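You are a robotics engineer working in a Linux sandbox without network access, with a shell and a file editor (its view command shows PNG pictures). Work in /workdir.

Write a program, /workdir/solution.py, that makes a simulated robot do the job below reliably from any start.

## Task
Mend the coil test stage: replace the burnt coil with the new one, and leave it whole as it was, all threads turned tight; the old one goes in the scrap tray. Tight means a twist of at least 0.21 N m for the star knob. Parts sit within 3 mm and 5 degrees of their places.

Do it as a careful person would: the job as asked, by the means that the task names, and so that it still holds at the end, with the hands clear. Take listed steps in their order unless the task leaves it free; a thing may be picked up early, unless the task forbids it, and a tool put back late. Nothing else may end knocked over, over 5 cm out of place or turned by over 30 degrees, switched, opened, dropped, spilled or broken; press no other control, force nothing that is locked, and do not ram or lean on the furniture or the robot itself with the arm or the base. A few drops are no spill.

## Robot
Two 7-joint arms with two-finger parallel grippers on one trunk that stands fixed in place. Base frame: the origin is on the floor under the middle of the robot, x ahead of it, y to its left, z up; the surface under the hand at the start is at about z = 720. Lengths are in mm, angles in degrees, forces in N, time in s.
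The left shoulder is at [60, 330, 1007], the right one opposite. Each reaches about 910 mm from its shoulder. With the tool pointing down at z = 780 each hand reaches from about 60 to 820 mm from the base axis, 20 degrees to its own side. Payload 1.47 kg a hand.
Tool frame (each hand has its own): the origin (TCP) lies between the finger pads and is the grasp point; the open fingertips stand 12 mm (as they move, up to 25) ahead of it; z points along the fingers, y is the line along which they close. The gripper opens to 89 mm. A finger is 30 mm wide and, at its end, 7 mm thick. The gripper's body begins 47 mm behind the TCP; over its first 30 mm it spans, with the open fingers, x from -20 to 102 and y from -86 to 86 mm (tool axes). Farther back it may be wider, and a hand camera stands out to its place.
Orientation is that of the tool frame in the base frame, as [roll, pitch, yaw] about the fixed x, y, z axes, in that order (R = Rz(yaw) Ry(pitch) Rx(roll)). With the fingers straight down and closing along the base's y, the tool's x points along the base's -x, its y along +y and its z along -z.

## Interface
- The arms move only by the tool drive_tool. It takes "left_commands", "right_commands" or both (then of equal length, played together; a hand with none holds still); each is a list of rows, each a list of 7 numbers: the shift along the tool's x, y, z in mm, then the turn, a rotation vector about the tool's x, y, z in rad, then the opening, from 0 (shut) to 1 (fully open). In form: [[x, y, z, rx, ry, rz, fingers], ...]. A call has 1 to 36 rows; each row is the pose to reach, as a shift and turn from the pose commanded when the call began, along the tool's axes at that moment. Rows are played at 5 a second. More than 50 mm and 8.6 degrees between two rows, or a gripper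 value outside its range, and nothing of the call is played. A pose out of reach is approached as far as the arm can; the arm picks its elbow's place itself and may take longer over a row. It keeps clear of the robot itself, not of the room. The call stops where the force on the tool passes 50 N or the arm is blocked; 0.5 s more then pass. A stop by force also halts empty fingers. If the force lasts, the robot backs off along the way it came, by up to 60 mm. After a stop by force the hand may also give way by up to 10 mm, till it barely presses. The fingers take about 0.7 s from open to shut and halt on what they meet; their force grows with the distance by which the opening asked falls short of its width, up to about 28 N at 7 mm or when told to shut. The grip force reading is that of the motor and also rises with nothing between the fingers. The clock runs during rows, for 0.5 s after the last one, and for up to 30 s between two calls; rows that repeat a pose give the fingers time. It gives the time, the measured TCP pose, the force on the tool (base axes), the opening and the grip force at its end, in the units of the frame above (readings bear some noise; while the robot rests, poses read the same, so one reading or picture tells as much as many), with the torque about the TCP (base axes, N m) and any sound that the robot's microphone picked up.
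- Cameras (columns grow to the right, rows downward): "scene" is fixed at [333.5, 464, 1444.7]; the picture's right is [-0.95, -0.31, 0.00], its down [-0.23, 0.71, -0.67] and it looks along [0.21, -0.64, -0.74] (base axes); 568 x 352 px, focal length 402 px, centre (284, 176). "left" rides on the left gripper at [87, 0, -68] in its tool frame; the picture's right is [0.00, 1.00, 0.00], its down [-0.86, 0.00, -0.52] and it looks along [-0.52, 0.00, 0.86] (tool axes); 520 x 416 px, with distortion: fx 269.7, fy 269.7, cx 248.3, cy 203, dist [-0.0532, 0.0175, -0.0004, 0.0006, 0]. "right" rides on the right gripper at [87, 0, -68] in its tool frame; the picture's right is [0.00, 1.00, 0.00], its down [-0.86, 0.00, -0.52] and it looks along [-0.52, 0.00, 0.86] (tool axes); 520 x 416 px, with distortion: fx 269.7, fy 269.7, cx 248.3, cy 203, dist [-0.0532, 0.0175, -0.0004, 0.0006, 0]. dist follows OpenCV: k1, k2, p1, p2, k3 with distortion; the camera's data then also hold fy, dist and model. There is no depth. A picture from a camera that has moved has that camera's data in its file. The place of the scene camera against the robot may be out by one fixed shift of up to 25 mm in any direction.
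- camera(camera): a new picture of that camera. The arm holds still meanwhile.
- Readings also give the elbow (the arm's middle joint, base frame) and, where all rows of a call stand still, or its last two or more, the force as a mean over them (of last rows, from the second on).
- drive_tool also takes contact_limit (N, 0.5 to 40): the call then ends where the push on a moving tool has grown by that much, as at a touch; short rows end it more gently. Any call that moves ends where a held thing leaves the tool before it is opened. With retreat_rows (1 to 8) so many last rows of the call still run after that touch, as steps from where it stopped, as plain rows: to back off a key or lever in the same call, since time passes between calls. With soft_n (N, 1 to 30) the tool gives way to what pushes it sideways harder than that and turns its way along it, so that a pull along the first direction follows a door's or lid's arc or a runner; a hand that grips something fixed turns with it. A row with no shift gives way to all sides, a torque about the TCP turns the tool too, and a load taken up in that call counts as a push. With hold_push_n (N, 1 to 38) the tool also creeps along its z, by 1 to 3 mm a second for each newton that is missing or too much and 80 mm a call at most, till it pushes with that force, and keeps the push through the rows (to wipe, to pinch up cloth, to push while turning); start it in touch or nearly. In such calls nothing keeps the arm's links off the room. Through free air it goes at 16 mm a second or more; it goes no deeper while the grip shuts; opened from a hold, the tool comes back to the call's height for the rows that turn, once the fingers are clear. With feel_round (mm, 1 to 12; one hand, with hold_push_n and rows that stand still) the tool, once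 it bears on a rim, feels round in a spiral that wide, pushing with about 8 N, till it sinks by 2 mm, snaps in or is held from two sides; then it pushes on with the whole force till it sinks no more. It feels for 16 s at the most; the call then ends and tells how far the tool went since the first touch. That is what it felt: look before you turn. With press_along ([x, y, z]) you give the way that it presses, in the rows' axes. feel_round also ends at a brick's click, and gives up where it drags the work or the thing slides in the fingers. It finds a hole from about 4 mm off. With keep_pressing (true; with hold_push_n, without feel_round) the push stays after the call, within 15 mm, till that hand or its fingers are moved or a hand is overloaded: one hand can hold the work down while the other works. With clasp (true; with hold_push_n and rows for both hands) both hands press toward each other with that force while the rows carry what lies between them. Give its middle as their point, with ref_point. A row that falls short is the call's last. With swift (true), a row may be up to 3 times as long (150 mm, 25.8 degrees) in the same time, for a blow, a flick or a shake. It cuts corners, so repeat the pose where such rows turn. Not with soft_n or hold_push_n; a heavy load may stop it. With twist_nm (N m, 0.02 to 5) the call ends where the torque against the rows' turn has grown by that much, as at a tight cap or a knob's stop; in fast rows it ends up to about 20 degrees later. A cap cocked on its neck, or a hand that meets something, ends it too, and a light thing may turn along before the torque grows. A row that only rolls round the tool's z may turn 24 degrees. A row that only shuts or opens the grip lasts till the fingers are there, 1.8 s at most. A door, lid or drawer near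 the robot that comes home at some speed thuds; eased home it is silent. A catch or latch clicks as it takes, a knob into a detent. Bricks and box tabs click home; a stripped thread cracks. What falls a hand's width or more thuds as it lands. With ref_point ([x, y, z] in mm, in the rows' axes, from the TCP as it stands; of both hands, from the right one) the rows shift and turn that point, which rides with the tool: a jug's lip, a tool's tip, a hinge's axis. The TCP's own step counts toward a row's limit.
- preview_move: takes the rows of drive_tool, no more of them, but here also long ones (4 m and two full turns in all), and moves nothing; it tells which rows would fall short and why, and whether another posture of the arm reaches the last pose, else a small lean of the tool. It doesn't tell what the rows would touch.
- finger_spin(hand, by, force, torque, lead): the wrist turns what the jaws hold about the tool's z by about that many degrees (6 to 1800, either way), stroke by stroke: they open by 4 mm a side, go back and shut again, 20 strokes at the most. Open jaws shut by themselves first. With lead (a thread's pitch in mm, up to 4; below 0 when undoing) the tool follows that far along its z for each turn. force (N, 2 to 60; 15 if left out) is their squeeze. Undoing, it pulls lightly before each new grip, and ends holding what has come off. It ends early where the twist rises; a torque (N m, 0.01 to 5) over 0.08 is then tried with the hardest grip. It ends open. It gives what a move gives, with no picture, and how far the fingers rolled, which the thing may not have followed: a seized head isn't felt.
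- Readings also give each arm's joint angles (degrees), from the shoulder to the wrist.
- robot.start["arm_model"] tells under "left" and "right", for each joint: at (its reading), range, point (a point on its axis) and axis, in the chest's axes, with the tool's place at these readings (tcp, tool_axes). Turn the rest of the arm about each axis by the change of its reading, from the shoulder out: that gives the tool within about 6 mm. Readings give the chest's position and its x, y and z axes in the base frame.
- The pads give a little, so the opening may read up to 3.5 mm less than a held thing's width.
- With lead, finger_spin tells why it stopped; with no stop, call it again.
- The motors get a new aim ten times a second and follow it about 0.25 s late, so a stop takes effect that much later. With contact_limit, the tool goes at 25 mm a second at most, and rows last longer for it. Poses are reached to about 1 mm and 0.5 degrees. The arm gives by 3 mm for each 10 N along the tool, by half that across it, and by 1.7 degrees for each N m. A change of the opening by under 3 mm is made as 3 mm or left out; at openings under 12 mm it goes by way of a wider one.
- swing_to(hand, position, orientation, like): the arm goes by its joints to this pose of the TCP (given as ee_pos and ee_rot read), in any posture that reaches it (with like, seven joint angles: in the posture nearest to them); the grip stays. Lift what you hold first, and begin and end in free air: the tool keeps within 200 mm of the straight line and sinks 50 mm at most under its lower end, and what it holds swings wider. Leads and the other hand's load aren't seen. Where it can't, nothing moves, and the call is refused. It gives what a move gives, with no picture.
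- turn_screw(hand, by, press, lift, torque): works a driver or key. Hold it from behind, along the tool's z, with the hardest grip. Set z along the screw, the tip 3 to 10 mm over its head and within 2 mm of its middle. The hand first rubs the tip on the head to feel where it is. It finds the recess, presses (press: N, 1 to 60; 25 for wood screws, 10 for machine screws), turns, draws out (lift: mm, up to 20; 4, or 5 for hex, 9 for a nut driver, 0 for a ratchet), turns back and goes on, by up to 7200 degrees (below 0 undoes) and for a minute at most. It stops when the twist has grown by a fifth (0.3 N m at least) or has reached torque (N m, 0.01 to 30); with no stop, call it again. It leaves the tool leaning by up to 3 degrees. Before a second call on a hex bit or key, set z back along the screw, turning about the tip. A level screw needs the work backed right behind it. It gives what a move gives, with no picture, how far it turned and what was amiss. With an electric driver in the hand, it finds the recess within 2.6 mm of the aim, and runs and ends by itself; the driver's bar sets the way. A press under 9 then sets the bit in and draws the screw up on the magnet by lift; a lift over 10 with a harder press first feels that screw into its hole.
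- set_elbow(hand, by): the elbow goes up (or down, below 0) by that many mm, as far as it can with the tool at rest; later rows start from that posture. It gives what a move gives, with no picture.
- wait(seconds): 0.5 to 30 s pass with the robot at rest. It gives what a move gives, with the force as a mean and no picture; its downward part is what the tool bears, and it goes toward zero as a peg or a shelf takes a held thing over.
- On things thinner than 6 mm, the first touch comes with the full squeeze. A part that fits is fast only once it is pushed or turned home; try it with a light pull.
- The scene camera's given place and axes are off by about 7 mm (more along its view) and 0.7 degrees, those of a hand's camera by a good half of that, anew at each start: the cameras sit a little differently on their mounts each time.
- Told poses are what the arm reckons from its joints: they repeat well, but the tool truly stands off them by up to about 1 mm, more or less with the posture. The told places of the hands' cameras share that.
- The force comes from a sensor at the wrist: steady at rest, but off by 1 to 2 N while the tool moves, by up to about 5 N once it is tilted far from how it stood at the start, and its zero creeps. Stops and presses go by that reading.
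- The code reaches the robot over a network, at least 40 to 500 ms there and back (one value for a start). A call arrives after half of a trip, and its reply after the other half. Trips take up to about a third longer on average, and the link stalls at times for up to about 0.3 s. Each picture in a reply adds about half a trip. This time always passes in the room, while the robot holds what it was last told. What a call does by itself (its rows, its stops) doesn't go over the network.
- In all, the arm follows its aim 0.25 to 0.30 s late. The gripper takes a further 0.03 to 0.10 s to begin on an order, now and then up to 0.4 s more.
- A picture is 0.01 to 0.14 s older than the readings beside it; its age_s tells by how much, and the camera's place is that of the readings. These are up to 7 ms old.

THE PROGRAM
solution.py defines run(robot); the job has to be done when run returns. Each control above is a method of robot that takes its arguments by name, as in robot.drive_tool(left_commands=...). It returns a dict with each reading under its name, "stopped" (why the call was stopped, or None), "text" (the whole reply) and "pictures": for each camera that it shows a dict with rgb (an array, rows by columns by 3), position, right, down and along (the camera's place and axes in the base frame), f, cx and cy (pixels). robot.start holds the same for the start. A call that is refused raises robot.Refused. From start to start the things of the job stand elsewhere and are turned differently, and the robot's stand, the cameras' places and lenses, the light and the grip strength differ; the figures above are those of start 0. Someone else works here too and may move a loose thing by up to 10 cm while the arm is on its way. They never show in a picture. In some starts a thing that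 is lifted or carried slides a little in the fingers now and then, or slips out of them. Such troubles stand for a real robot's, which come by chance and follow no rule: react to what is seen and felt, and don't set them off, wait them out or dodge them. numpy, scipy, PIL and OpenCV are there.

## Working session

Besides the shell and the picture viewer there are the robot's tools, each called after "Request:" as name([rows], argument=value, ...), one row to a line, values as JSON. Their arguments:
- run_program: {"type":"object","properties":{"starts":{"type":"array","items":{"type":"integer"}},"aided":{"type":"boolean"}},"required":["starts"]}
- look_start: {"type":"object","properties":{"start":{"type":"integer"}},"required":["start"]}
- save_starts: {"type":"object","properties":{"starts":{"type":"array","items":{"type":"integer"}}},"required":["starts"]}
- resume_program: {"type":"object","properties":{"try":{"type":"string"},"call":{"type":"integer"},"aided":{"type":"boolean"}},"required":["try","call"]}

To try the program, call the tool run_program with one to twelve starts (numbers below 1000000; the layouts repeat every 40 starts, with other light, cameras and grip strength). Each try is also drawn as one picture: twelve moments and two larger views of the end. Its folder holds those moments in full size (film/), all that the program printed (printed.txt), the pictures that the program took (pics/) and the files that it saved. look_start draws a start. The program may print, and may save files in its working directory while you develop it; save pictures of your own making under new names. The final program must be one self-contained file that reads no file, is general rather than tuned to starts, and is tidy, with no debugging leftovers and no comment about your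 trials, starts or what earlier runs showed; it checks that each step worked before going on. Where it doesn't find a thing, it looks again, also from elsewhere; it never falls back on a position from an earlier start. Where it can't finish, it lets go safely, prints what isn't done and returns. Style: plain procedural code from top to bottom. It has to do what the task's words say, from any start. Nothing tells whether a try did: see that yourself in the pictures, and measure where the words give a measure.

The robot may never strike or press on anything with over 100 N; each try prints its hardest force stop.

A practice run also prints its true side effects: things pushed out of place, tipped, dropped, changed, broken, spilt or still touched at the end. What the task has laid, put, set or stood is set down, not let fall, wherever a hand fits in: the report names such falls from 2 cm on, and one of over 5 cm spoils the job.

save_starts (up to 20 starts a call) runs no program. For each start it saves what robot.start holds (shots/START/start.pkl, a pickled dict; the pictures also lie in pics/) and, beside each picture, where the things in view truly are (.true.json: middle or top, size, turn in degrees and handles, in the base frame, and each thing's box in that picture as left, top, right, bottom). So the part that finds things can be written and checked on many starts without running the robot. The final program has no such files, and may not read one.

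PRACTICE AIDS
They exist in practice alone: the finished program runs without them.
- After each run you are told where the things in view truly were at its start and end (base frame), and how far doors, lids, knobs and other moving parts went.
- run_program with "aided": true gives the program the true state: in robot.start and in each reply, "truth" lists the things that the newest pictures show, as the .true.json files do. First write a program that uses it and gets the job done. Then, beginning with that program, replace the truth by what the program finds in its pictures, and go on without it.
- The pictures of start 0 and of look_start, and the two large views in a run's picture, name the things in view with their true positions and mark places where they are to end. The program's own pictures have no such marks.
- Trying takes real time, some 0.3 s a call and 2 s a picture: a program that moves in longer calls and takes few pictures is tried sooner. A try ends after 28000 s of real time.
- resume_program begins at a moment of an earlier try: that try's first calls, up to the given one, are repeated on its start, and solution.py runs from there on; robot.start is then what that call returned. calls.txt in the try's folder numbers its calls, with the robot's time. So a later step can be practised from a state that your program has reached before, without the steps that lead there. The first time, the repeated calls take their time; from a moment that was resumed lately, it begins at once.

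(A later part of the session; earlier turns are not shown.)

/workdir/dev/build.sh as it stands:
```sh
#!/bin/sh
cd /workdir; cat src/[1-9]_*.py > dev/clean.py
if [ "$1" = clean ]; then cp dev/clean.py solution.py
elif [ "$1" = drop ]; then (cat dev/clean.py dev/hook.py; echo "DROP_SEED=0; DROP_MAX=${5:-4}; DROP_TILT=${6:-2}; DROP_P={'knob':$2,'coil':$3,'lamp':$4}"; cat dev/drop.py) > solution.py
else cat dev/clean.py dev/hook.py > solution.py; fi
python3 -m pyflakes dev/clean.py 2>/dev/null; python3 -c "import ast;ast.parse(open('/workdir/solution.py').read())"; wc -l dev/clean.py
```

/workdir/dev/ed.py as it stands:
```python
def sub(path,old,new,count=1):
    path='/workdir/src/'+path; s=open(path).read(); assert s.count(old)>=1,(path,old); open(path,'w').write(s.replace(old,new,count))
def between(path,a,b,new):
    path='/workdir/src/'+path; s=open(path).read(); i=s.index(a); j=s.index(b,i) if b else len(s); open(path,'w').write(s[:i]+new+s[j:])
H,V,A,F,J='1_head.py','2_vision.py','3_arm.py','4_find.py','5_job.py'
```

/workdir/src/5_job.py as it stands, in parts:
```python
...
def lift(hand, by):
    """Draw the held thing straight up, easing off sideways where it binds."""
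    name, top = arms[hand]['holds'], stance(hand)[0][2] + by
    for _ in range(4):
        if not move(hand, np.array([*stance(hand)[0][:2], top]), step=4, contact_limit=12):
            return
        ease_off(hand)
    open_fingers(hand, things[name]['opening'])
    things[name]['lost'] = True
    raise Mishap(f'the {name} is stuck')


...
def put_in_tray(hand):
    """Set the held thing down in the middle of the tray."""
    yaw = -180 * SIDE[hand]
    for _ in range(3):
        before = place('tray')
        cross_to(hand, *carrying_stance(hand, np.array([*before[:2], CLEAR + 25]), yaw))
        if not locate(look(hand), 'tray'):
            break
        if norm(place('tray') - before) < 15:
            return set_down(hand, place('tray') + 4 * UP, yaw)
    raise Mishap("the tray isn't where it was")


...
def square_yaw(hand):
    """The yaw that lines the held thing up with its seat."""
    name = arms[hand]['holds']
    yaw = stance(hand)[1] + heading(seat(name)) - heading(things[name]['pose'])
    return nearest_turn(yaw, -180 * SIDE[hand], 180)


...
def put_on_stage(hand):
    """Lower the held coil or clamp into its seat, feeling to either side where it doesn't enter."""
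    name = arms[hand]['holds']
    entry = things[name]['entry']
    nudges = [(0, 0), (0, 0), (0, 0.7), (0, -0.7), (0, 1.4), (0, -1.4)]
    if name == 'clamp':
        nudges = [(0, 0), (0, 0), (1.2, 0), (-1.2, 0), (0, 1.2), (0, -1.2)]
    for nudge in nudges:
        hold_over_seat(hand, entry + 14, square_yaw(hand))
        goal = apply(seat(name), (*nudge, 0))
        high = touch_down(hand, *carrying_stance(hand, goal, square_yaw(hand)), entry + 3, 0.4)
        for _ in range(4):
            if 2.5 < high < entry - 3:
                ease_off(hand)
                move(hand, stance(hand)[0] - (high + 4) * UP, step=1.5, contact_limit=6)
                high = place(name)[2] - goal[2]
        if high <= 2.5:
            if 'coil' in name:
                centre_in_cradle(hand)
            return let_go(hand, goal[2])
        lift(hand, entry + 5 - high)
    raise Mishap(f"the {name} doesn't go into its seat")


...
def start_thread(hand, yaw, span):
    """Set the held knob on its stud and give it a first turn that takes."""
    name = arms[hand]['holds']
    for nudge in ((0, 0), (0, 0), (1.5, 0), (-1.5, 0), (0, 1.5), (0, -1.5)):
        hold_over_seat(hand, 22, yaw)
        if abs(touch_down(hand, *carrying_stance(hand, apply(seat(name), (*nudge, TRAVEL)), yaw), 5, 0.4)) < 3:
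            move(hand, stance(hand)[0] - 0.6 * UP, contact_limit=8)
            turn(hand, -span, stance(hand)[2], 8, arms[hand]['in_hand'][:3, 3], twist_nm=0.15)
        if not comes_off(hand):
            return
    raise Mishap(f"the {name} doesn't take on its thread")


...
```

```bash
cd /workdir; export OMP_NUM_THREADS=1 OPENBLAS_NUM_THREADS=1; sed -i "s/^SN=.*/SN={'cur':[GRIPPED,PIVOTED]}/" dev/held2.py; python3 dev/held2.py "far knob" > /tmp/c1.txt & python3 dev/held2.py "near knob" > /tmp/c2.txt; wait; cat /tmp/c1.txt /tmp/c2.txt; grep -c "start_thread/touch_down/move" runs/02[4-7]_*/log.txt | awk -F: '{print $2}' | sort | uniq -c; grep -c "put_on_stage/touch_down/move" runs/02[4-7]_*/log.txt | awk -F: '{print $2}' | sort | uniq -c
```

```text
far knob ((0, 0, 0), 'cur') 46 x mean 0.1 sd 0.58 max 1.3 | z mean -0.6 sd 0.63 max 1.8
far knob ((0, 0, 3), 'cur') 46 x mean 0.0 sd 0.54 max 1.3 | z mean -0.5 sd 0.65 max 1.9
far knob ((0, 0, 6), 'cur') 46 x mean -0.0 sd 0.49 max 1.2 | z mean -0.2 sd 0.58 max 1.5
far knob ((4, 0, 1), 'cur') 46 x mean 0.7 sd 0.96 max 2.9 | z mean -1.0 sd 1.16 max 4.0
far knob ((-4, 0, 1), 'cur') 46 x mean -0.6 sd 0.61 max 1.9 | z mean -0.1 sd 1.18 max 2.6
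near knob ((0, 0, 0), 'cur') 46 x mean 0.2 sd 0.59 max 1.6 | z mean -0.5 sd 0.81 max 2.6
near knob ((0, 0, 3), 'cur') 46 x mean 0.1 sd 0.64 max 1.5 | z mean -0.2 sd 0.84 max 2.5
near knob ((0, 0, 6), 'cur') 46 x mean -0.0 sd 0.63 max 1.7 | z mean 0.1 sd 0.82 max 2.1
near knob ((4, 0, 1), 'cur') 46 x mean 1.0 sd 0.87 max 3.0 | z mean -1.3 sd 1.15 max 4.1
near knob ((-4, 0, 1), 'cur') 46 x mean -0.8 sd 0.97 max 3.6 | z mean 0.7 sd 1.27 max 3.2
      2 0
     46 2
      2 0
     44 2
      1 3
      1 8
```

```bash
cd /workdir; cat > /tmp/e.py <<'EOF'
exec(open('/workdir/dev/ed.py').read())
sub(J,"square_yaw(hand)), entry + 3, 0.4)","square_yaw(hand)), entry + 5, 0.4)")
sub(J,"        if high <= 2.5:\n","        if high < 6:\n")
sub(J,"        for _ in range(4):\n            if 2.5 < high","        for _ in range(3):\n            if 2.5 < high")
sub(J,"yaw), 5, 0.4)) < 3:","yaw), 7, 0.4)) < 5:")
EOF
python3 /tmp/e.py; sh dev/build.sh; grep -n -A22 "^def put_on_stage" src/5_job.py | tail -16
```

```text
1432 dev/clean.py
306-    for nudge in nudges:
307-        hold_over_seat(hand, entry + 14, square_yaw(hand))
308-        goal = apply(seat(name), (*nudge, 0))
309-        high = touch_down(hand, *carrying_stance(hand, goal, square_yaw(hand)), entry + 5, 0.4)
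310-        for _ in range(3):
311-            if 2.5 < high < entry - 3:
312-                ease_off(hand)
313-                move(hand, stance(hand)[0] - (high + 4) * UP, step=1.5, contact_limit=6)
314-                high = place(name)[2] - goal[2]
315-        if high < 6:
316-            if 'coil' in name:
317-                centre_in_cradle(hand)
318-            return let_go(hand, goal[2])
319-        lift(hand, entry + 5 - high)
320-    raise Mishap(f"the {name} doesn't go into its seat")
321-
```

Request:
run_program(starts=[321,326,327,328,329,330,331,332,333,334,335,336], aided=true)

```text
start 321: the program ran to its end; ended at 835 s after 480 calls; force stops 0; side effects: none; picture: runs/028_start321/film.png
truly, at the start (base frame, mm): new coil middle [435.0, -184.0, 745.0], turned -101.0 degrees; coil clamp middle [615.0, 0.0, 799.0], turned -90.0 degrees; star knob middle [562.0, 0.0, 803.0], turned -90.0 degrees; star knob middle [668.0, 0.0, 803.0], turned -90.0 degrees; burnt coil middle [615.0, 0.0, 761.0], turned -90.0 degrees; scrap top [626.0, 246.0, 724.0], turned -75.0 degrees; terminal block middle [545.0, -415.0, 741.0], turned -90.0 degrees; blue relay middle [615.0, -415.0, 744.0], turned -90.0 degrees; blue relay middle [545.0, -475.0, 744.0], turned 0.0 degrees; left parts holder middle [580.0, -445.0, 728.0], turned -90.0 degrees; yellow fuse middle [615.0, -475.0, 741.0], turned 0.0 degrees; scrap tray middle [626.0, 246.0, 735.0], turned -75.0 degrees
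truly, at the end (base frame, mm): new coil middle [616.0, 0.0, 761.0], turned -90.0 degrees; coil clamp middle [616.0, 0.0, 799.0], turned -90.0 degrees; star knob middle [562.0, 0.0, 803.0], turned -6.0 degrees; star knob middle [668.0, 0.0, 803.0], turned -9.0 degrees; burnt coil middle [627.0, 246.0, 749.0], turned -90.0 degrees; scrap top [626.0, 246.0, 724.0], turned -75.0 degrees; scrap tray middle [626.0, 246.0, 735.0], turned -75.0 degrees; terminal block middle [545.0, -415.0, 741.0], turned -90.0 degrees; blue relay middle [615.0, -415.0, 744.0], turned -90.0 degrees; blue relay middle [545.0, -475.0, 744.0], turned 0.0 degrees; left parts holder middle [580.0, -445.0, 728.0], turned -90.0 degrees; yellow fuse middle [615.0, -475.0, 741.0], turned 0.0 degrees; leaflet middle [816.0, 56.0, 853.0], turned -92.0 degrees
t=674 The far knob is tight at 0.35 N m.
t=822 The near knob is tight at 0.34 N m.
t=835 The stage is mended.

start 326: the program ran to its end; ended at 932 s after 469 calls; force stops 0; side effects: none; picture: runs/028_start326/film.png
truly, at the start (base frame, mm): new coil middle [364.0, -174.0, 745.0], turned -16.0 degrees; coil clamp middle [615.0, 0.0, 799.0], turned -90.0 degrees; star knob middle [562.0, 0.0, 803.0], turned -90.0 degrees; star knob middle [668.0, 0.0, 803.0], turned -90.0 degrees; burnt coil middle [615.0, 0.0, 761.0], turned -90.0 degrees; scrap top [588.0, 260.0, 724.0], turned -78.0 degrees; scrap tray middle [588.0, 260.0, 735.0], turned -78.0 degrees; terminal block middle [545.0, -415.0, 741.0], turned -90.0 degrees; blue relay middle [615.0, -415.0, 744.0], turned -90.0 degrees; blue relay middle [545.0, -475.0, 744.0], turned 0.0 degrees; left parts holder middle [580.0, -445.0, 728.0], turned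 -90.0 degrees; yellow fuse middle [615.0, -475.0, 741.0], turned 0.0 degrees
truly, at the end (base frame, mm): new coil middle [616.0, 1.0, 761.0], turned 90.0 degrees; coil clamp middle [615.0, 0.0, 799.0], turned -90.0 degrees; star knob middle [562.0, 0.0, 803.0], turned 30.0 degrees; star knob middle [668.0, 0.0, 803.0], turned -11.0 degrees; burnt coil middle [588.0, 262.0, 749.0], turned -90.0 degrees; scrap top [588.0, 260.0, 724.0], turned -78.0 degrees; scrap tray middle [588.0, 260.0, 735.0], turned -78.0 degrees; terminal block middle [545.0, -415.0, 741.0], turned -90.0 degrees; blue relay middle [615.0, -415.0, 744.0], turned -90.0 degrees; blue relay middle [545.0, -475.0, 744.0], turned 0.0 degrees; left parts holder middle [580.0, -445.0, 728.0], turned -90.0 degrees; yellow fuse middle [615.0, -475.0, 741.0], turned 0.0 degrees
t=758 The far knob is tight at 0.33 N m.
t=917 The near knob is tight at 0.37 N m.
t=932 The stage is mended.

start 327: the program ran to its end; ended at 1529 s after 685 calls; force stops 0; side effects: none; picture: runs/028_start327/film.png
truly, at the start (base frame, mm): new coil middle [566.0, -257.0, 745.0], turned 111.0 degrees; coil clamp middle [665.0, -50.0, 799.0], turned -90.0 degrees; star knob middle [612.0, -50.0, 803.0], turned -90.0 degrees; star knob middle [718.0, -50.0, 803.0], turned -90.0 degrees; burnt coil middle [665.0, -50.0, 761.0], turned -90.0 degrees; scrap top [661.0, 197.0, 724.0], turned -115.0 degrees; scrap tray middle [661.0, 197.0, 735.0], turned -115.0 degrees; terminal block middle [595.0, -465.0, 741.0], turned -90.0 degrees
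truly, at the end (base frame, mm): new coil middle [665.0, -49.0, 761.0], turned 90.0 degrees; coil clamp middle [665.0, -49.0, 799.0], turned -90.0 degrees; star knob middle [612.0, -50.0, 803.0], turned -13.0 degrees; star knob middle [718.0, -50.0, 803.0], turned -106.0 degrees; burnt coil middle [662.0, 196.0, 749.0], turned -90.0 degrees; scrap top [661.0, 197.0, 724.0], turned -115.0 degrees; scrap tray middle [661.0, 197.0, 735.0], turned -115.0 degrees; terminal block middle [595.0, -465.0, 741.0], turned -90.0 degrees; red magnet middle [515.0, 500.0, 730.0], turned -90.0 degrees; blue relay middle [665.0, -465.0, 744.0], turned -90.0 degrees; blue relay middle [595.0, -525.0, 744.0], turned 0.0 degrees; left parts holder middle [630.0, -495.0, 728.0], turned -90.0 degrees; thumb nut middle [645.0, 505.0, 727.0], turned -90.0 degrees; yellow fuse middle [665.0, -525.0, 741.0], turned 0.0 degrees
t=614 Trouble: the burnt coil slipped out of the fingers.
t=721 Trouble: the burnt coil is stuck.
t=1339 The far knob is tight at 0.35 N m.
t=1515 The near knob is tight at 0.33 N m.
t=1529 The stage is mended.

start 328: the program ran to its end; ended at 852 s after 469 calls; force stops 0; side effects: none; picture: runs/028_start328/film.png
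truly, at the start (base frame, mm): new coil middle [453.0, -305.0, 745.0], turned 3.0 degrees; coil clamp middle [615.0, -100.0, 799.0], turned -90.0 degrees; star knob middle [562.0, -100.0, 803.0], turned -90.0 degrees; star knob middle [668.0, -100.0, 803.0], turned -90.0 degrees; burnt coil middle [615.0, -100.0, 761.0], turned -90.0 degrees; scrap top [559.0, 171.0, 724.0], turned -102.0 degrees; scrap tray middle [559.0, 171.0, 735.0], turned -102.0 degrees; red magnet middle [465.0, 450.0, 730.0], turned -90.0 degrees; thumb nut middle [595.0, 455.0, 727.0], turned -90.0 degrees
truly, at the end (base frame, mm): new coil middle [615.0, -99.0, 761.0], turned -90.0 degrees; coil clamp middle [616.0, -99.0, 799.0], turned -90.0 degrees; star knob middle [562.0, -100.0, 803.0], turned 23.0 degrees; star knob middle [668.0, -100.0, 803.0], turned -33.0 degrees; burnt coil middle [560.0, 173.0, 749.0], turned -90.0 degrees; scrap top [559.0, 171.0, 724.0], turned -102.0 degrees; scrap tray middle [559.0, 171.0, 735.0], turned -102.0 degrees; terminal block middle [545.0, -515.0, 741.0], turned -90.0 degrees; blue relay middle [615.0, -515.0, 744.0], turned -90.0 degrees; left parts holder middle [580.0, -545.0, 728.0], turned -90.0 degrees; blue relay middle [545.0, -575.0, 744.0], turned 0.0 degrees
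t=686 The far knob is tight at 0.33 N m.
t=838 The near knob is tight at 0.33 N m.
t=851 The stage is mended.

start 329: the program ran to its end; ended at 947 s after 473 calls; force stops 0; side effects: none; picture: runs/028_start329/film.png
truly, at the start (base frame, mm): new coil middle [389.0, -223.0, 745.0], turned -25.0 degrees; coil clamp middle [615.0, -50.0, 799.0], turned -90.0 degrees; star knob middle [562.0, -50.0, 803.0], turned -90.0 degrees; star knob middle [668.0, -50.0, 803.0], turned -90.0 degrees; burnt coil middle [615.0, -50.0, 761.0], turned -90.0 degrees; scrap top [607.0, 230.0, 724.0], turned -80.0 degrees; terminal block middle [545.0, -465.0, 741.0], turned -90.0 degrees; blue relay middle [615.0, -465.0, 744.0], turned -90.0 degrees; blue relay middle [545.0, -525.0, 744.0], turned 0.0 degrees; left parts holder middle [580.0, -495.0, 728.0], turned -90.0 degrees; yellow fuse middle [615.0, -525.0, 741.0], turned 0.0 degrees; scrap tray middle [607.0, 230.0, 735.0], turned -80.0 degrees
truly, at the end (base frame, mm): new coil middle [615.0, -50.0, 761.0], turned 90.0 degrees; coil clamp middle [615.0, -49.0, 799.0], turned 90.0 degrees; star knob middle [562.0, -50.0, 803.0], turned -9.0 degrees; star knob middle [668.0, -50.0, 803.0], turned -15.0 degrees; burnt coil middle [607.0, 232.0, 749.0], turned -90.0 degrees; scrap top [607.0, 230.0, 724.0], turned -80.0 degrees; scrap tray middle [607.0, 230.0, 735.0], turned -80.0 degrees; terminal block middle [545.0, -465.0, 741.0], turned -90.0 degrees; blue relay middle [615.0, -465.0, 744.0], turned -90.0 degrees; blue relay middle [545.0, -525.0, 744.0], turned 0.0 degrees; left parts holder middle [580.0, -495.0, 728.0], turned -90.0 degrees; yellow fuse middle [615.0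, -525.0, 741.0], turned 0.0 degrees
t=552 Trouble: the fingers missed the clamp.
t=773 The far knob is tight at 0.35 N m.
t=932 The near knob is tight at 0.34 N m.
t=947 The stage is mended.

start 330: the program ran to its end; ended at 786 s after 477 calls; force stops 0; side effects: none; picture: runs/028_start330/film.png
truly, at the start (base frame, mm): new coil middle [519.0, -161.0, 745.0], turned 84.0 degrees; coil clamp middle [665.0, -100.0, 799.0], turned -90.0 degrees; star knob middle [612.0, -100.0, 803.0], turned -90.0 degrees; star knob middle [718.0, -100.0, 803.0], turned -90.0 degrees; burnt coil middle [665.0, -100.0, 761.0], turned -90.0 degrees; scrap top [602.0, 161.0, 724.0], turned -119.0 degrees; scrap tray middle [602.0, 161.0, 735.0], turned -119.0 degrees; red magnet middle [515.0, 450.0, 730.0], turned -90.0 degrees
truly, at the end (base frame, mm): new coil middle [665.0, -100.0, 761.0], turned 90.0 degrees; coil clamp middle [664.0, -99.0, 799.0], turned -90.0 degrees; star knob middle [612.0, -100.0, 803.0], turned 18.0 degrees; star knob middle [718.0, -100.0, 803.0], turned -22.0 degrees; burnt coil middle [600.0, 160.0, 749.0], turned -90.0 degrees; scrap top [602.0, 161.0, 724.0], turned -119.0 degrees; scrap tray middle [602.0, 161.0, 735.0], turned -119.0 degrees; red magnet middle [515.0, 450.0, 730.0], turned -90.0 degrees; blue magnet middle [530.0, 505.0, 730.0], turned -90.0 degrees; thumb nut middle [645.0, 455.0, 727.0], turned -90.0 degrees; terminal block middle [595.0, -515.0, 741.0], turned -90.0 degrees; blue relay middle [665.0, -515.0, 744.0], turned -90.0 degrees
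t=628 The far knob is tight at 0.37 N m.
t=774 The near knob is tight at 0.35 N m.
t=786 The stage is mended.

start 331: the program ran to its end; ended at 1183 s after 578 calls; force stops 0; side effects: none; picture: runs/028_start331/film.png
truly, at the start (base frame, mm): new coil middle [448.0, -55.0, 745.0], turned -171.0 degrees; coil clamp middle [665.0, -50.0, 799.0], turned -90.0 degrees; star knob middle [612.0, -50.0, 803.0], turned -90.0 degrees; star knob middle [718.0, -50.0, 803.0], turned -90.0 degrees; burnt coil middle [665.0, -50.0, 761.0], turned -90.0 degrees; scrap top [655.0, 232.0, 724.0], turned -119.0 degrees; scrap tray middle [655.0, 232.0, 735.0], turned -119.0 degrees; red magnet middle [515.0, 500.0, 730.0], turned -90.0 degrees
truly, at the end (base frame, mm): new coil middle [665.0, -50.0, 761.0], turned -90.0 degrees; coil clamp middle [665.0, -50.0, 799.0], turned -89.0 degrees; star knob middle [612.0, -50.0, 803.0], turned -13.0 degrees; star knob middle [718.0, -50.0, 803.0], turned -111.0 degrees; burnt coil middle [656.0, 230.0, 749.0], turned -90.0 degrees; scrap top [655.0, 232.0, 724.0], turned -119.0 degrees; scrap tray middle [655.0, 232.0, 735.0], turned -119.0 degrees; terminal block middle [595.0, -465.0, 741.0], turned -90.0 degrees; blue relay middle [665.0, -465.0, 744.0], turned -90.0 degrees; blue relay middle [595.0, -525.0, 744.0], turned 0.0 degrees; left parts holder middle [630.0, -495.0, 728.0], turned -90.0 degrees; yellow fuse middle [665.0, -525.0, 741.0], turned 0.0 degrees
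t=1001 The far knob is tight at 0.44 N m.
t=1170 The near knob is tight at 0.36 N m.
t=1183 The stage is mended.

start 332: the program ran to its end; ended at 816 s after 472 calls; force stops 0; side effects: none; picture: runs/028_start332/film.png
truly, at the start (base frame, mm): new coil middle [568.0, -164.0, 745.0], turned 28.0 degrees; coil clamp middle [615.0, 50.0, 799.0], turned -90.0 degrees; star knob middle [562.0, 50.0, 803.0], turned -90.0 degrees; star knob middle [668.0, 50.0, 803.0], turned -90.0 degrees; burnt coil middle [615.0, 50.0, 761.0], turned -90.0 degrees; scrap top [616.0, 307.0, 724.0], turned -103.0 degrees; terminal block middle [545.0, -365.0, 741.0], turned -90.0 degrees; blue relay middle [615.0, -365.0, 744.0], turned -90.0 degrees; blue relay middle [545.0, -425.0, 744.0], turned 0.0 degrees; left parts holder middle [580.0, -395.0, 728.0], turned -90.0 degrees; scrap tray middle [616.0, 307.0, 735.0], turned -103.0 degrees; yellow fuse middle [615.0, -425.0, 741.0], turned 0.0 degrees
truly, at the end (base frame, mm): new coil middle [616.0, 50.0, 761.0], turned 90.0 degrees; coil clamp middle [615.0, 50.0, 799.0], turned -90.0 degrees; star knob middle [562.0, 50.0, 803.0], turned 76.0 degrees; star knob middle [668.0, 50.0, 803.0], turned 80.0 degrees; terminal block middle [545.0, -365.0, 741.0], turned -90.0 degrees; blue relay middle [615.0, -365.0, 744.0], turned -90.0 degrees; blue relay middle [545.0, -425.0, 744.0], turned 0.0 degrees; left parts holder middle [580.0, -395.0, 728.0], turned -90.0 degrees; yellow fuse middle [615.0, -425.0, 741.0], turned 0.0 degrees; leaflet middle [830.0, 58.0, 853.0], turned -85.0 degrees
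t=658 The far knob is tight at 0.36 N m.
t=801 The near knob is tight at 0.33 N m.
t=816 The stage is mended.

start 333: the program ran to its end; ended at 975 s after 559 calls; force stops 0; side effects: none; picture: runs/028_start333/film.png
truly, at the start (base frame, mm): new coil middle [671.0, -272.0, 745.0], turned 18.0 degrees; coil clamp middle [665.0, -50.0, 799.0], turned -90.0 degrees; star knob middle [612.0, -50.0, 803.0], turned -90.0 degrees; star knob middle [718.0, -50.0, 803.0], turned -90.0 degrees; burnt coil middle [665.0, -50.0, 761.0], turned -90.0 degrees; scrap top [565.0, 185.0, 724.0], turned -85.0 degrees; scrap tray middle [565.0, 185.0, 735.0], turned -85.0 degrees
truly, at the end (base frame, mm): new coil middle [665.0, -49.0, 761.0], turned 90.0 degrees; coil clamp middle [665.0, -51.0, 799.0], turned -90.0 degrees; star knob middle [612.0, -50.0, 803.0], turned -12.0 degrees; star knob middle [718.0, -50.0, 803.0], turned -103.0 degrees; burnt coil middle [567.0, 185.0, 749.0], turned -90.0 degrees; scrap top [565.0, 185.0, 724.0], turned -85.0 degrees; scrap tray middle [565.0, 185.0, 735.0], turned -85.0 degrees; terminal block middle [595.0, -465.0, 741.0], turned -90.0 degrees; blue relay middle [665.0, -465.0, 744.0], turned -90.0 degrees; blue relay middle [595.0, -525.0, 744.0], turned 0.0 degrees; left parts holder middle [630.0, -495.0, 728.0], turned -90.0 degrees; yellow fuse middle [665.0, -525.0, 741.0], turned 0.0 degrees
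t=827 The far knob is tight at 0.36 N m.
t=963 The near knob is tight at 0.36 N m.
t=974 The stage is mended.

start 334: the program ran to its end; ended at 1089 s after 597 calls; force stops 0; side effects: none; picture: runs/028_start334/film.png
truly, at the start (base frame, mm): new coil middle [613.0, -243.0, 745.0], turned 111.0 degrees; coil clamp middle [665.0, 50.0, 799.0], turned -90.0 degrees; star knob middle [612.0, 50.0, 803.0], turned -90.0 degrees; star knob middle [718.0, 50.0, 803.0], turned -90.0 degrees; burnt coil middle [665.0, 50.0, 761.0], turned -90.0 degrees; scrap top [502.0, 233.0, 724.0], turned -80.0 degrees; scrap tray middle [502.0, 233.0, 735.0], turned -80.0 degrees; terminal block middle [595.0, -365.0, 741.0], turned -90.0 degrees; blue relay middle [665.0, -365.0, 744.0], turned -90.0 degrees; blue relay middle [595.0, -425.0, 744.0], turned 0.0 degrees; left parts holder middle [630.0, -395.0, 728.0], turned -90.0 degrees
truly, at the end (base frame, mm): new coil middle [665.0, 50.0, 761.0], turned 90.0 degrees; coil clamp middle [666.0, 50.0, 799.0], turned -90.0 degrees; star knob middle [612.0, 50.0, 803.0], turned 76.0 degrees; star knob middle [718.0, 50.0, 803.0], turned -46.0 degrees; burnt coil middle [503.0, 234.0, 749.0], turned -90.0 degrees; scrap top [502.0, 233.0, 724.0], turned -80.0 degrees; scrap tray middle [502.0, 233.0, 735.0], turned -80.0 degrees; terminal block middle [595.0, -365.0, 741.0], turned -90.0 degrees; blue relay middle [595.0, -425.0, 744.0], turned 0.0 degrees; blue relay middle [665.0, -365.0, 744.0], turned -90.0 degrees; left parts holder middle [630.0, -395.0, 728.0], turned -90.0 degrees; yellow fuse middle [665.0, -425.0, 741.0], turned 0.0 degrees
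t=920 The far knob is tight at 0.38 N m.
t=1075 The near knob is tight at 0.43 N m.
t=1088 The stage is mended.

start 335: the program ran to its end; ended at 1099 s after 583 calls; force stops 0; side effects: none; picture: runs/028_start335/film.png
truly, at the start (base frame, mm): new coil middle [456.0, 16.0, 745.0], turned 34.0 degrees; coil clamp middle [665.0, -50.0, 799.0], turned -90.0 degrees; star knob middle [612.0, -50.0, 803.0], turned -90.0 degrees; star knob middle [718.0, -50.0, 803.0], turned -90.0 degrees; burnt coil middle [665.0, -50.0, 761.0], turned -90.0 degrees; scrap top [553.0, 165.0, 724.0], turned -81.0 degrees; scrap tray middle [553.0, 165.0, 735.0], turned -81.0 degrees; terminal block middle [595.0, -465.0, 741.0], turned -90.0 degrees
truly, at the end (base frame, mm): new coil middle [665.0, -50.0, 761.0], turned -90.0 degrees; coil clamp middle [665.0, -50.0, 799.0], turned -90.0 degrees; star knob middle [612.0, -50.0, 803.0], turned -13.0 degrees; star knob middle [718.0, -50.0, 803.0], turned -68.0 degrees; burnt coil middle [554.0, 167.0, 749.0], turned -90.0 degrees; scrap top [553.0, 165.0, 724.0], turned -81.0 degrees; scrap tray middle [553.0, 165.0, 735.0], turned -81.0 degrees; terminal block middle [595.0, -465.0, 741.0], turned -90.0 degrees; blue relay middle [665.0, -465.0, 744.0], turned -90.0 degrees; blue relay middle [595.0, -525.0, 744.0], turned 0.0 degrees; left parts holder middle [630.0, -495.0, 728.0], turned -90.0 degrees; yellow fuse middle [665.0, -525.0, 741.0], turned 0.0 degrees
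t=658 Trouble: the fingers missed the far knob.
t=943 The far knob is tight at 0.35 N m.
t=1087 The near knob is tight at 0.34 N m.
t=1099 The stage is mended.

start 336: the program ran to its end; ended at 795 s after 478 calls; force stops 0; side effects: none; picture: runs/028_start336/film.png
truly, at the start (base frame, mm): new coil middle [558.0, -259.0, 745.0], turned 157.0 degrees; coil clamp middle [615.0, -50.0, 799.0], turned -90.0 degrees; star knob middle [562.0, -50.0, 803.0], turned -90.0 degrees; star knob middle [668.0, -50.0, 803.0], turned -90.0 degrees; burnt coil middle [615.0, -50.0, 761.0], turned -90.0 degrees; scrap top [622.0, 210.0, 724.0], turned -113.0 degrees; scrap tray middle [622.0, 210.0, 735.0], turned -113.0 degrees; terminal block middle [545.0, -465.0, 741.0], turned -90.0 degrees
truly, at the end (base frame, mm): new coil middle [616.0, -50.0, 761.0], turned 90.0 degrees; coil clamp middle [616.0, -50.0, 799.0], turned -90.0 degrees; star knob middle [562.0, -50.0, 803.0], turned -10.0 degrees; star knob middle [668.0, -50.0, 803.0], turned -17.0 degrees; burnt coil middle [621.0, 210.0, 749.0], turned -90.0 degrees; scrap top [622.0, 210.0, 724.0], turned -113.0 degrees; scrap tray middle [622.0, 210.0, 735.0], turned -113.0 degrees; terminal block middle [545.0, -465.0, 741.0], turned -90.0 degrees; blue relay middle [615.0, -465.0, 744.0], turned -90.0 degrees; red magnet middle [465.0, 500.0, 730.0], turned -90.0 degrees; blue relay middle [545.0, -525.0, 744.0], turned 0.0 degrees; left parts holder middle [580.0, -495.0, 728.0], turned -90.0 degrees; leaflet middle [821.0, -114.0, 853.0], turned -88.0 degrees; yellow fuse middle [615.0, -525.0, 741.0], turned 0.0 degrees; blue magnet middle [480.0, 555.0, 730.0], turned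 -90.0 degrees
t=428 Trouble: the new coil slipped out of the fingers.
t=649 The far knob is tight at 0.37 N m.
t=782 The near knob is tight at 0.33 N m.
t=795 The stage is mended.
```

```bash
cd /workdir; awk '$1>605 && $1<830' runs/028_start327/log.txt | grep -E "SEE.*burnt|PRINT|TRUTH|PLAN|lift/move|close_on|come_down/move" | sed 's/ J \[.*\]//; s/stopped in row.*/STOP/' | cut -c1-165 | head -50; grep -E "TRUTH|PRINT" runs/028_start329/log.txt | awk '$1>530&&$1<600' | cut -c1-100;  grep -E "TRUTH|PRINT" runs/028_start335/log.txt | awk '$1>640&&$1<670' | cut -c1-100
```

```text
 607.6 fetch/take_up/close_on l [664.3, -50.8, 789.6] y180.1 l-5.9 g44.0 F [0.2, 0.4, -0.4] Tz 0.0 
 610.2 take_up/lift/move l [663.6, -51.1, 820.2] y180.1 l-5.9 g44.0 F [0.2, 0.3, -2.2] Tz 0.0 
 611.8     TRUTH burnt coil [701.0, -71.0, 770.0] -33.0 44 held ['burnt coil']
 613.8     TRUTH burnt coil [703.0, -74.0, 769.0] -43.0 44 held []
 613.8 PRINT Trouble: the burnt coil slipped out of the fingers.
 619.1   SEE v019 spot burnt coil 0.77 ([703.5, -74.7, 768.4], 47.1, 'tilt', 23.4) TRUE [([703.0, -74.0, 769.0], -43.0, 44)] 5.6s
 631.2   SEE v020 spot burnt coil 0.64 ([702.0, -70.9, 776.0], 35.0, 'tilt', 35.0) TRUE [([703.0, -74.0, 769.0], -43.0, 44)] 5.1s
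 645.8   SEE v021 spot burnt coil 0.71 ([707.7, -74.8, 764.0], 53.2, 'tilt', 35.0) TRUE [([703.0, -74.0, 769.0], -43.0, 44)] 5.8s
 664.0   SEE v022 spot burnt coil 0.66 ([659.9, -46.5, 773.0], 101.8, 'tilt', 0.0) TRUE [([703.0, -74.0, 769.0], -43.0, 44)] 3.2s
 672.0   SEE v023 spot burnt coil 0.00 ([665.6, -50.5, 761.0], 0.1, 'tilt', 0.0) TRUE [([703.0, -74.0, 769.0], -43.0, 44)] 0.1s
 672.0   PLAN burnt coil right -23.7 24 way 35.0 0.5s
 683.9   SEE v024 refit burnt coil 0.95 ([703.6, -74.1, 768.4], 46.8, 'tilt', 23.4) TRUE [([703.0, -74.0, 769.0], -43.0, 44)] 0.1s
 694.1 take_up/come_down/move r [687.9, -62.1, 792.0] y-23.9 l24.2 g64.8 F [0.5, 1.0, 0.2] Tz -0.08 
 701.8 fetch/take_up/close_on r [689.2, -57.2, 793.6] y-23.8 l24.4 g52.0 F [6.1, 6.9, 0.2] Tz 0.01 
 703.4 take_up/lift/move r [689.3, -57.0, 794.0] y-23.7 l24.0 g52.0 F [3.1, 2.6, -0.4] Tz -0.15 STOP
 706.1     TRUTH burnt coil [702.0, -73.0, 769.0] -48.0 47 held ['burnt coil']
 707.8 take_up/lift/move r [689.7, -56.7, 794.3] y-23.4 l23.9 g51.5 F [3.0, 2.5, -0.2] Tz -0.08 STOP
 712.1 take_up/lift/move r [689.8, -56.8, 794.5] y-23.2 l23.6 g51.5 F [1.1, 2.6, 0.0] Tz -0.11 STOP
 716.5 take_up/lift/move r [689.8, -56.8, 795.0] y-22.9 l23.1 g51.2 F [1.7, 2.7, -0.4] Tz -0.09 STOP
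 721.2     TRUTH burnt coil [703.0, -74.0, 769.0] -45.0 50 held []
 721.2 PRINT Trouble: the burnt coil is stuck.
 734.6   SEE v025 spot burnt coil 0.55 ([711.2, -57.5, 820.0], -131.7, 'tilt', 35.0) TRUE [([703.0, -74.0, 769.0], -45.0, 50)] 5.6s
 746.8   SEE v026 spot burnt coil 0.84 ([704.0, -74.0, 768.0], 45.3, 'tilt', 35.0) TRUE [([703.0, -74.0, 769.0], -45.0, 50)] 4.3s
 746.8   PLAN burnt coil right -194.7 2 way 35.0 0.5s
 762.1   SEE v027 refit burnt coil 0.50 ([702.2, -72.6, 768.0], 43.7, 'tilt', 35.0) TRUE [([703.0, -74.0, 769.0], -45.0, 50)] 0.1s
 762.1   SEE v027 spot burnt coil 0.57 ([696.8, -68.6, 769.0], 57.2, 'tilt', 0.0) TRUE [([703.0, -74.0, 769.0], -45.0, 50)] 5.8s
 775.3   SEE v028 spot burnt coil 0.57 ([667.9, -50.9, 755.0], 1.3, 'tilt', 22.5) TRUE [([703.0, -74.0, 769.0], -45.0, 50)] 5.3s
 787.1   SEE v029 spot burnt coil 0.75 ([703.3, -73.7, 764.8], 45.4, 'tilt', 16.0) TRUE [([703.0, -74.0, 769.0], -45.0, 50)] 4.3s
 800.8   SEE v030 spot burnt coil 0.54 ([696.5, -75.5, 768.0], 45.2, 'tilt', 35.0) TRUE [([703.0, -74.0, 769.0], -45.0, 50)] 5.4s
 812.2   SEE v031 spot burnt coil 0.64 ([659.6, -47.6, 777.0], 102.5, 'tilt', 0.0) TRUE [([703.0, -74.0, 769.0], -45.0, 50)] 3.5s
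 820.5   SEE v032 spot burnt coil 0.00  TRUE [([703.0, -74.0, 769.0], -45.0, 50)] 0.0s
 828.0   SEE v033 spot burnt coil 0.42 ([675.1, -482.7, 745.0], 14.4, 'tilt', 0.0) TRUE [([703.0, -74.0, 769.0], -45.0, 50)] 0.7s
 828.0   PLAN burnt coil right -134.6 0 way 0.0 0.0s
 541.8     TRUTH coil clamp [365.0, -11.0, 733.0] -92.0 0 held []
 543.9     TRUTH coil clamp [360.0, -9.0, 733.0] -92.0 0 held []
 551.7 PRINT Trouble: the fingers missed the clamp.
 648.7     TRUTH star knob [493.0, 1.0, 729.0] 109.0 0 held []
 657.5 PRINT Trouble: the fingers missed the far knob.
```

```bash
cd /workdir && wc -l src/*.py && cat dev/build.sh && grep -n "failed" src/*.py
```

```text
  211 src/1_head.py
  207 src/2_vision.py
  184 src/3_arm.py
  321 src/4_find.py
  509 src/5_job.py
 1432 total
#!/bin/sh
cd /workdir; cat src/[1-9]_*.py > dev/clean.py
if [ "$1" = clean ]; then cp dev/clean.py solution.py
elif [ "$1" = drop ]; then (cat dev/clean.py dev/hook.py; echo "DROP_SEED=0; DROP_MAX=${5:-4}; DROP_TILT=${6:-2}; DROP_P={'knob':$2,'coil':$3,'lamp':$4}"; cat dev/drop.py) > solution.py
else cat dev/clean.py dev/hook.py > solution.py; fi
python3 -m pyflakes dev/clean.py 2>/dev/null; python3 -c "import ast;ast.parse(open('/workdir/solution.py').read())"; wc -l dev/clean.py
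src/4_find.py:55:        thing.update(thing['ways'][0], pose=None, lost=True, failed=[], misses=[])
src/5_job.py:68:                failed = sum(abs(nearest_turn(yaw - other, 0)) < 15 for other in thing['failed'])
src/5_job.py:70:                    yield abs(yaw - middle) / 30 - lean + detour + askew + 40 * failed, hand, yaw, lean
src/5_job.py:162:        things[name]['failed'].append(yaw)
src/5_job.py:165:        things[name].update(failed=[], misses=[])
```

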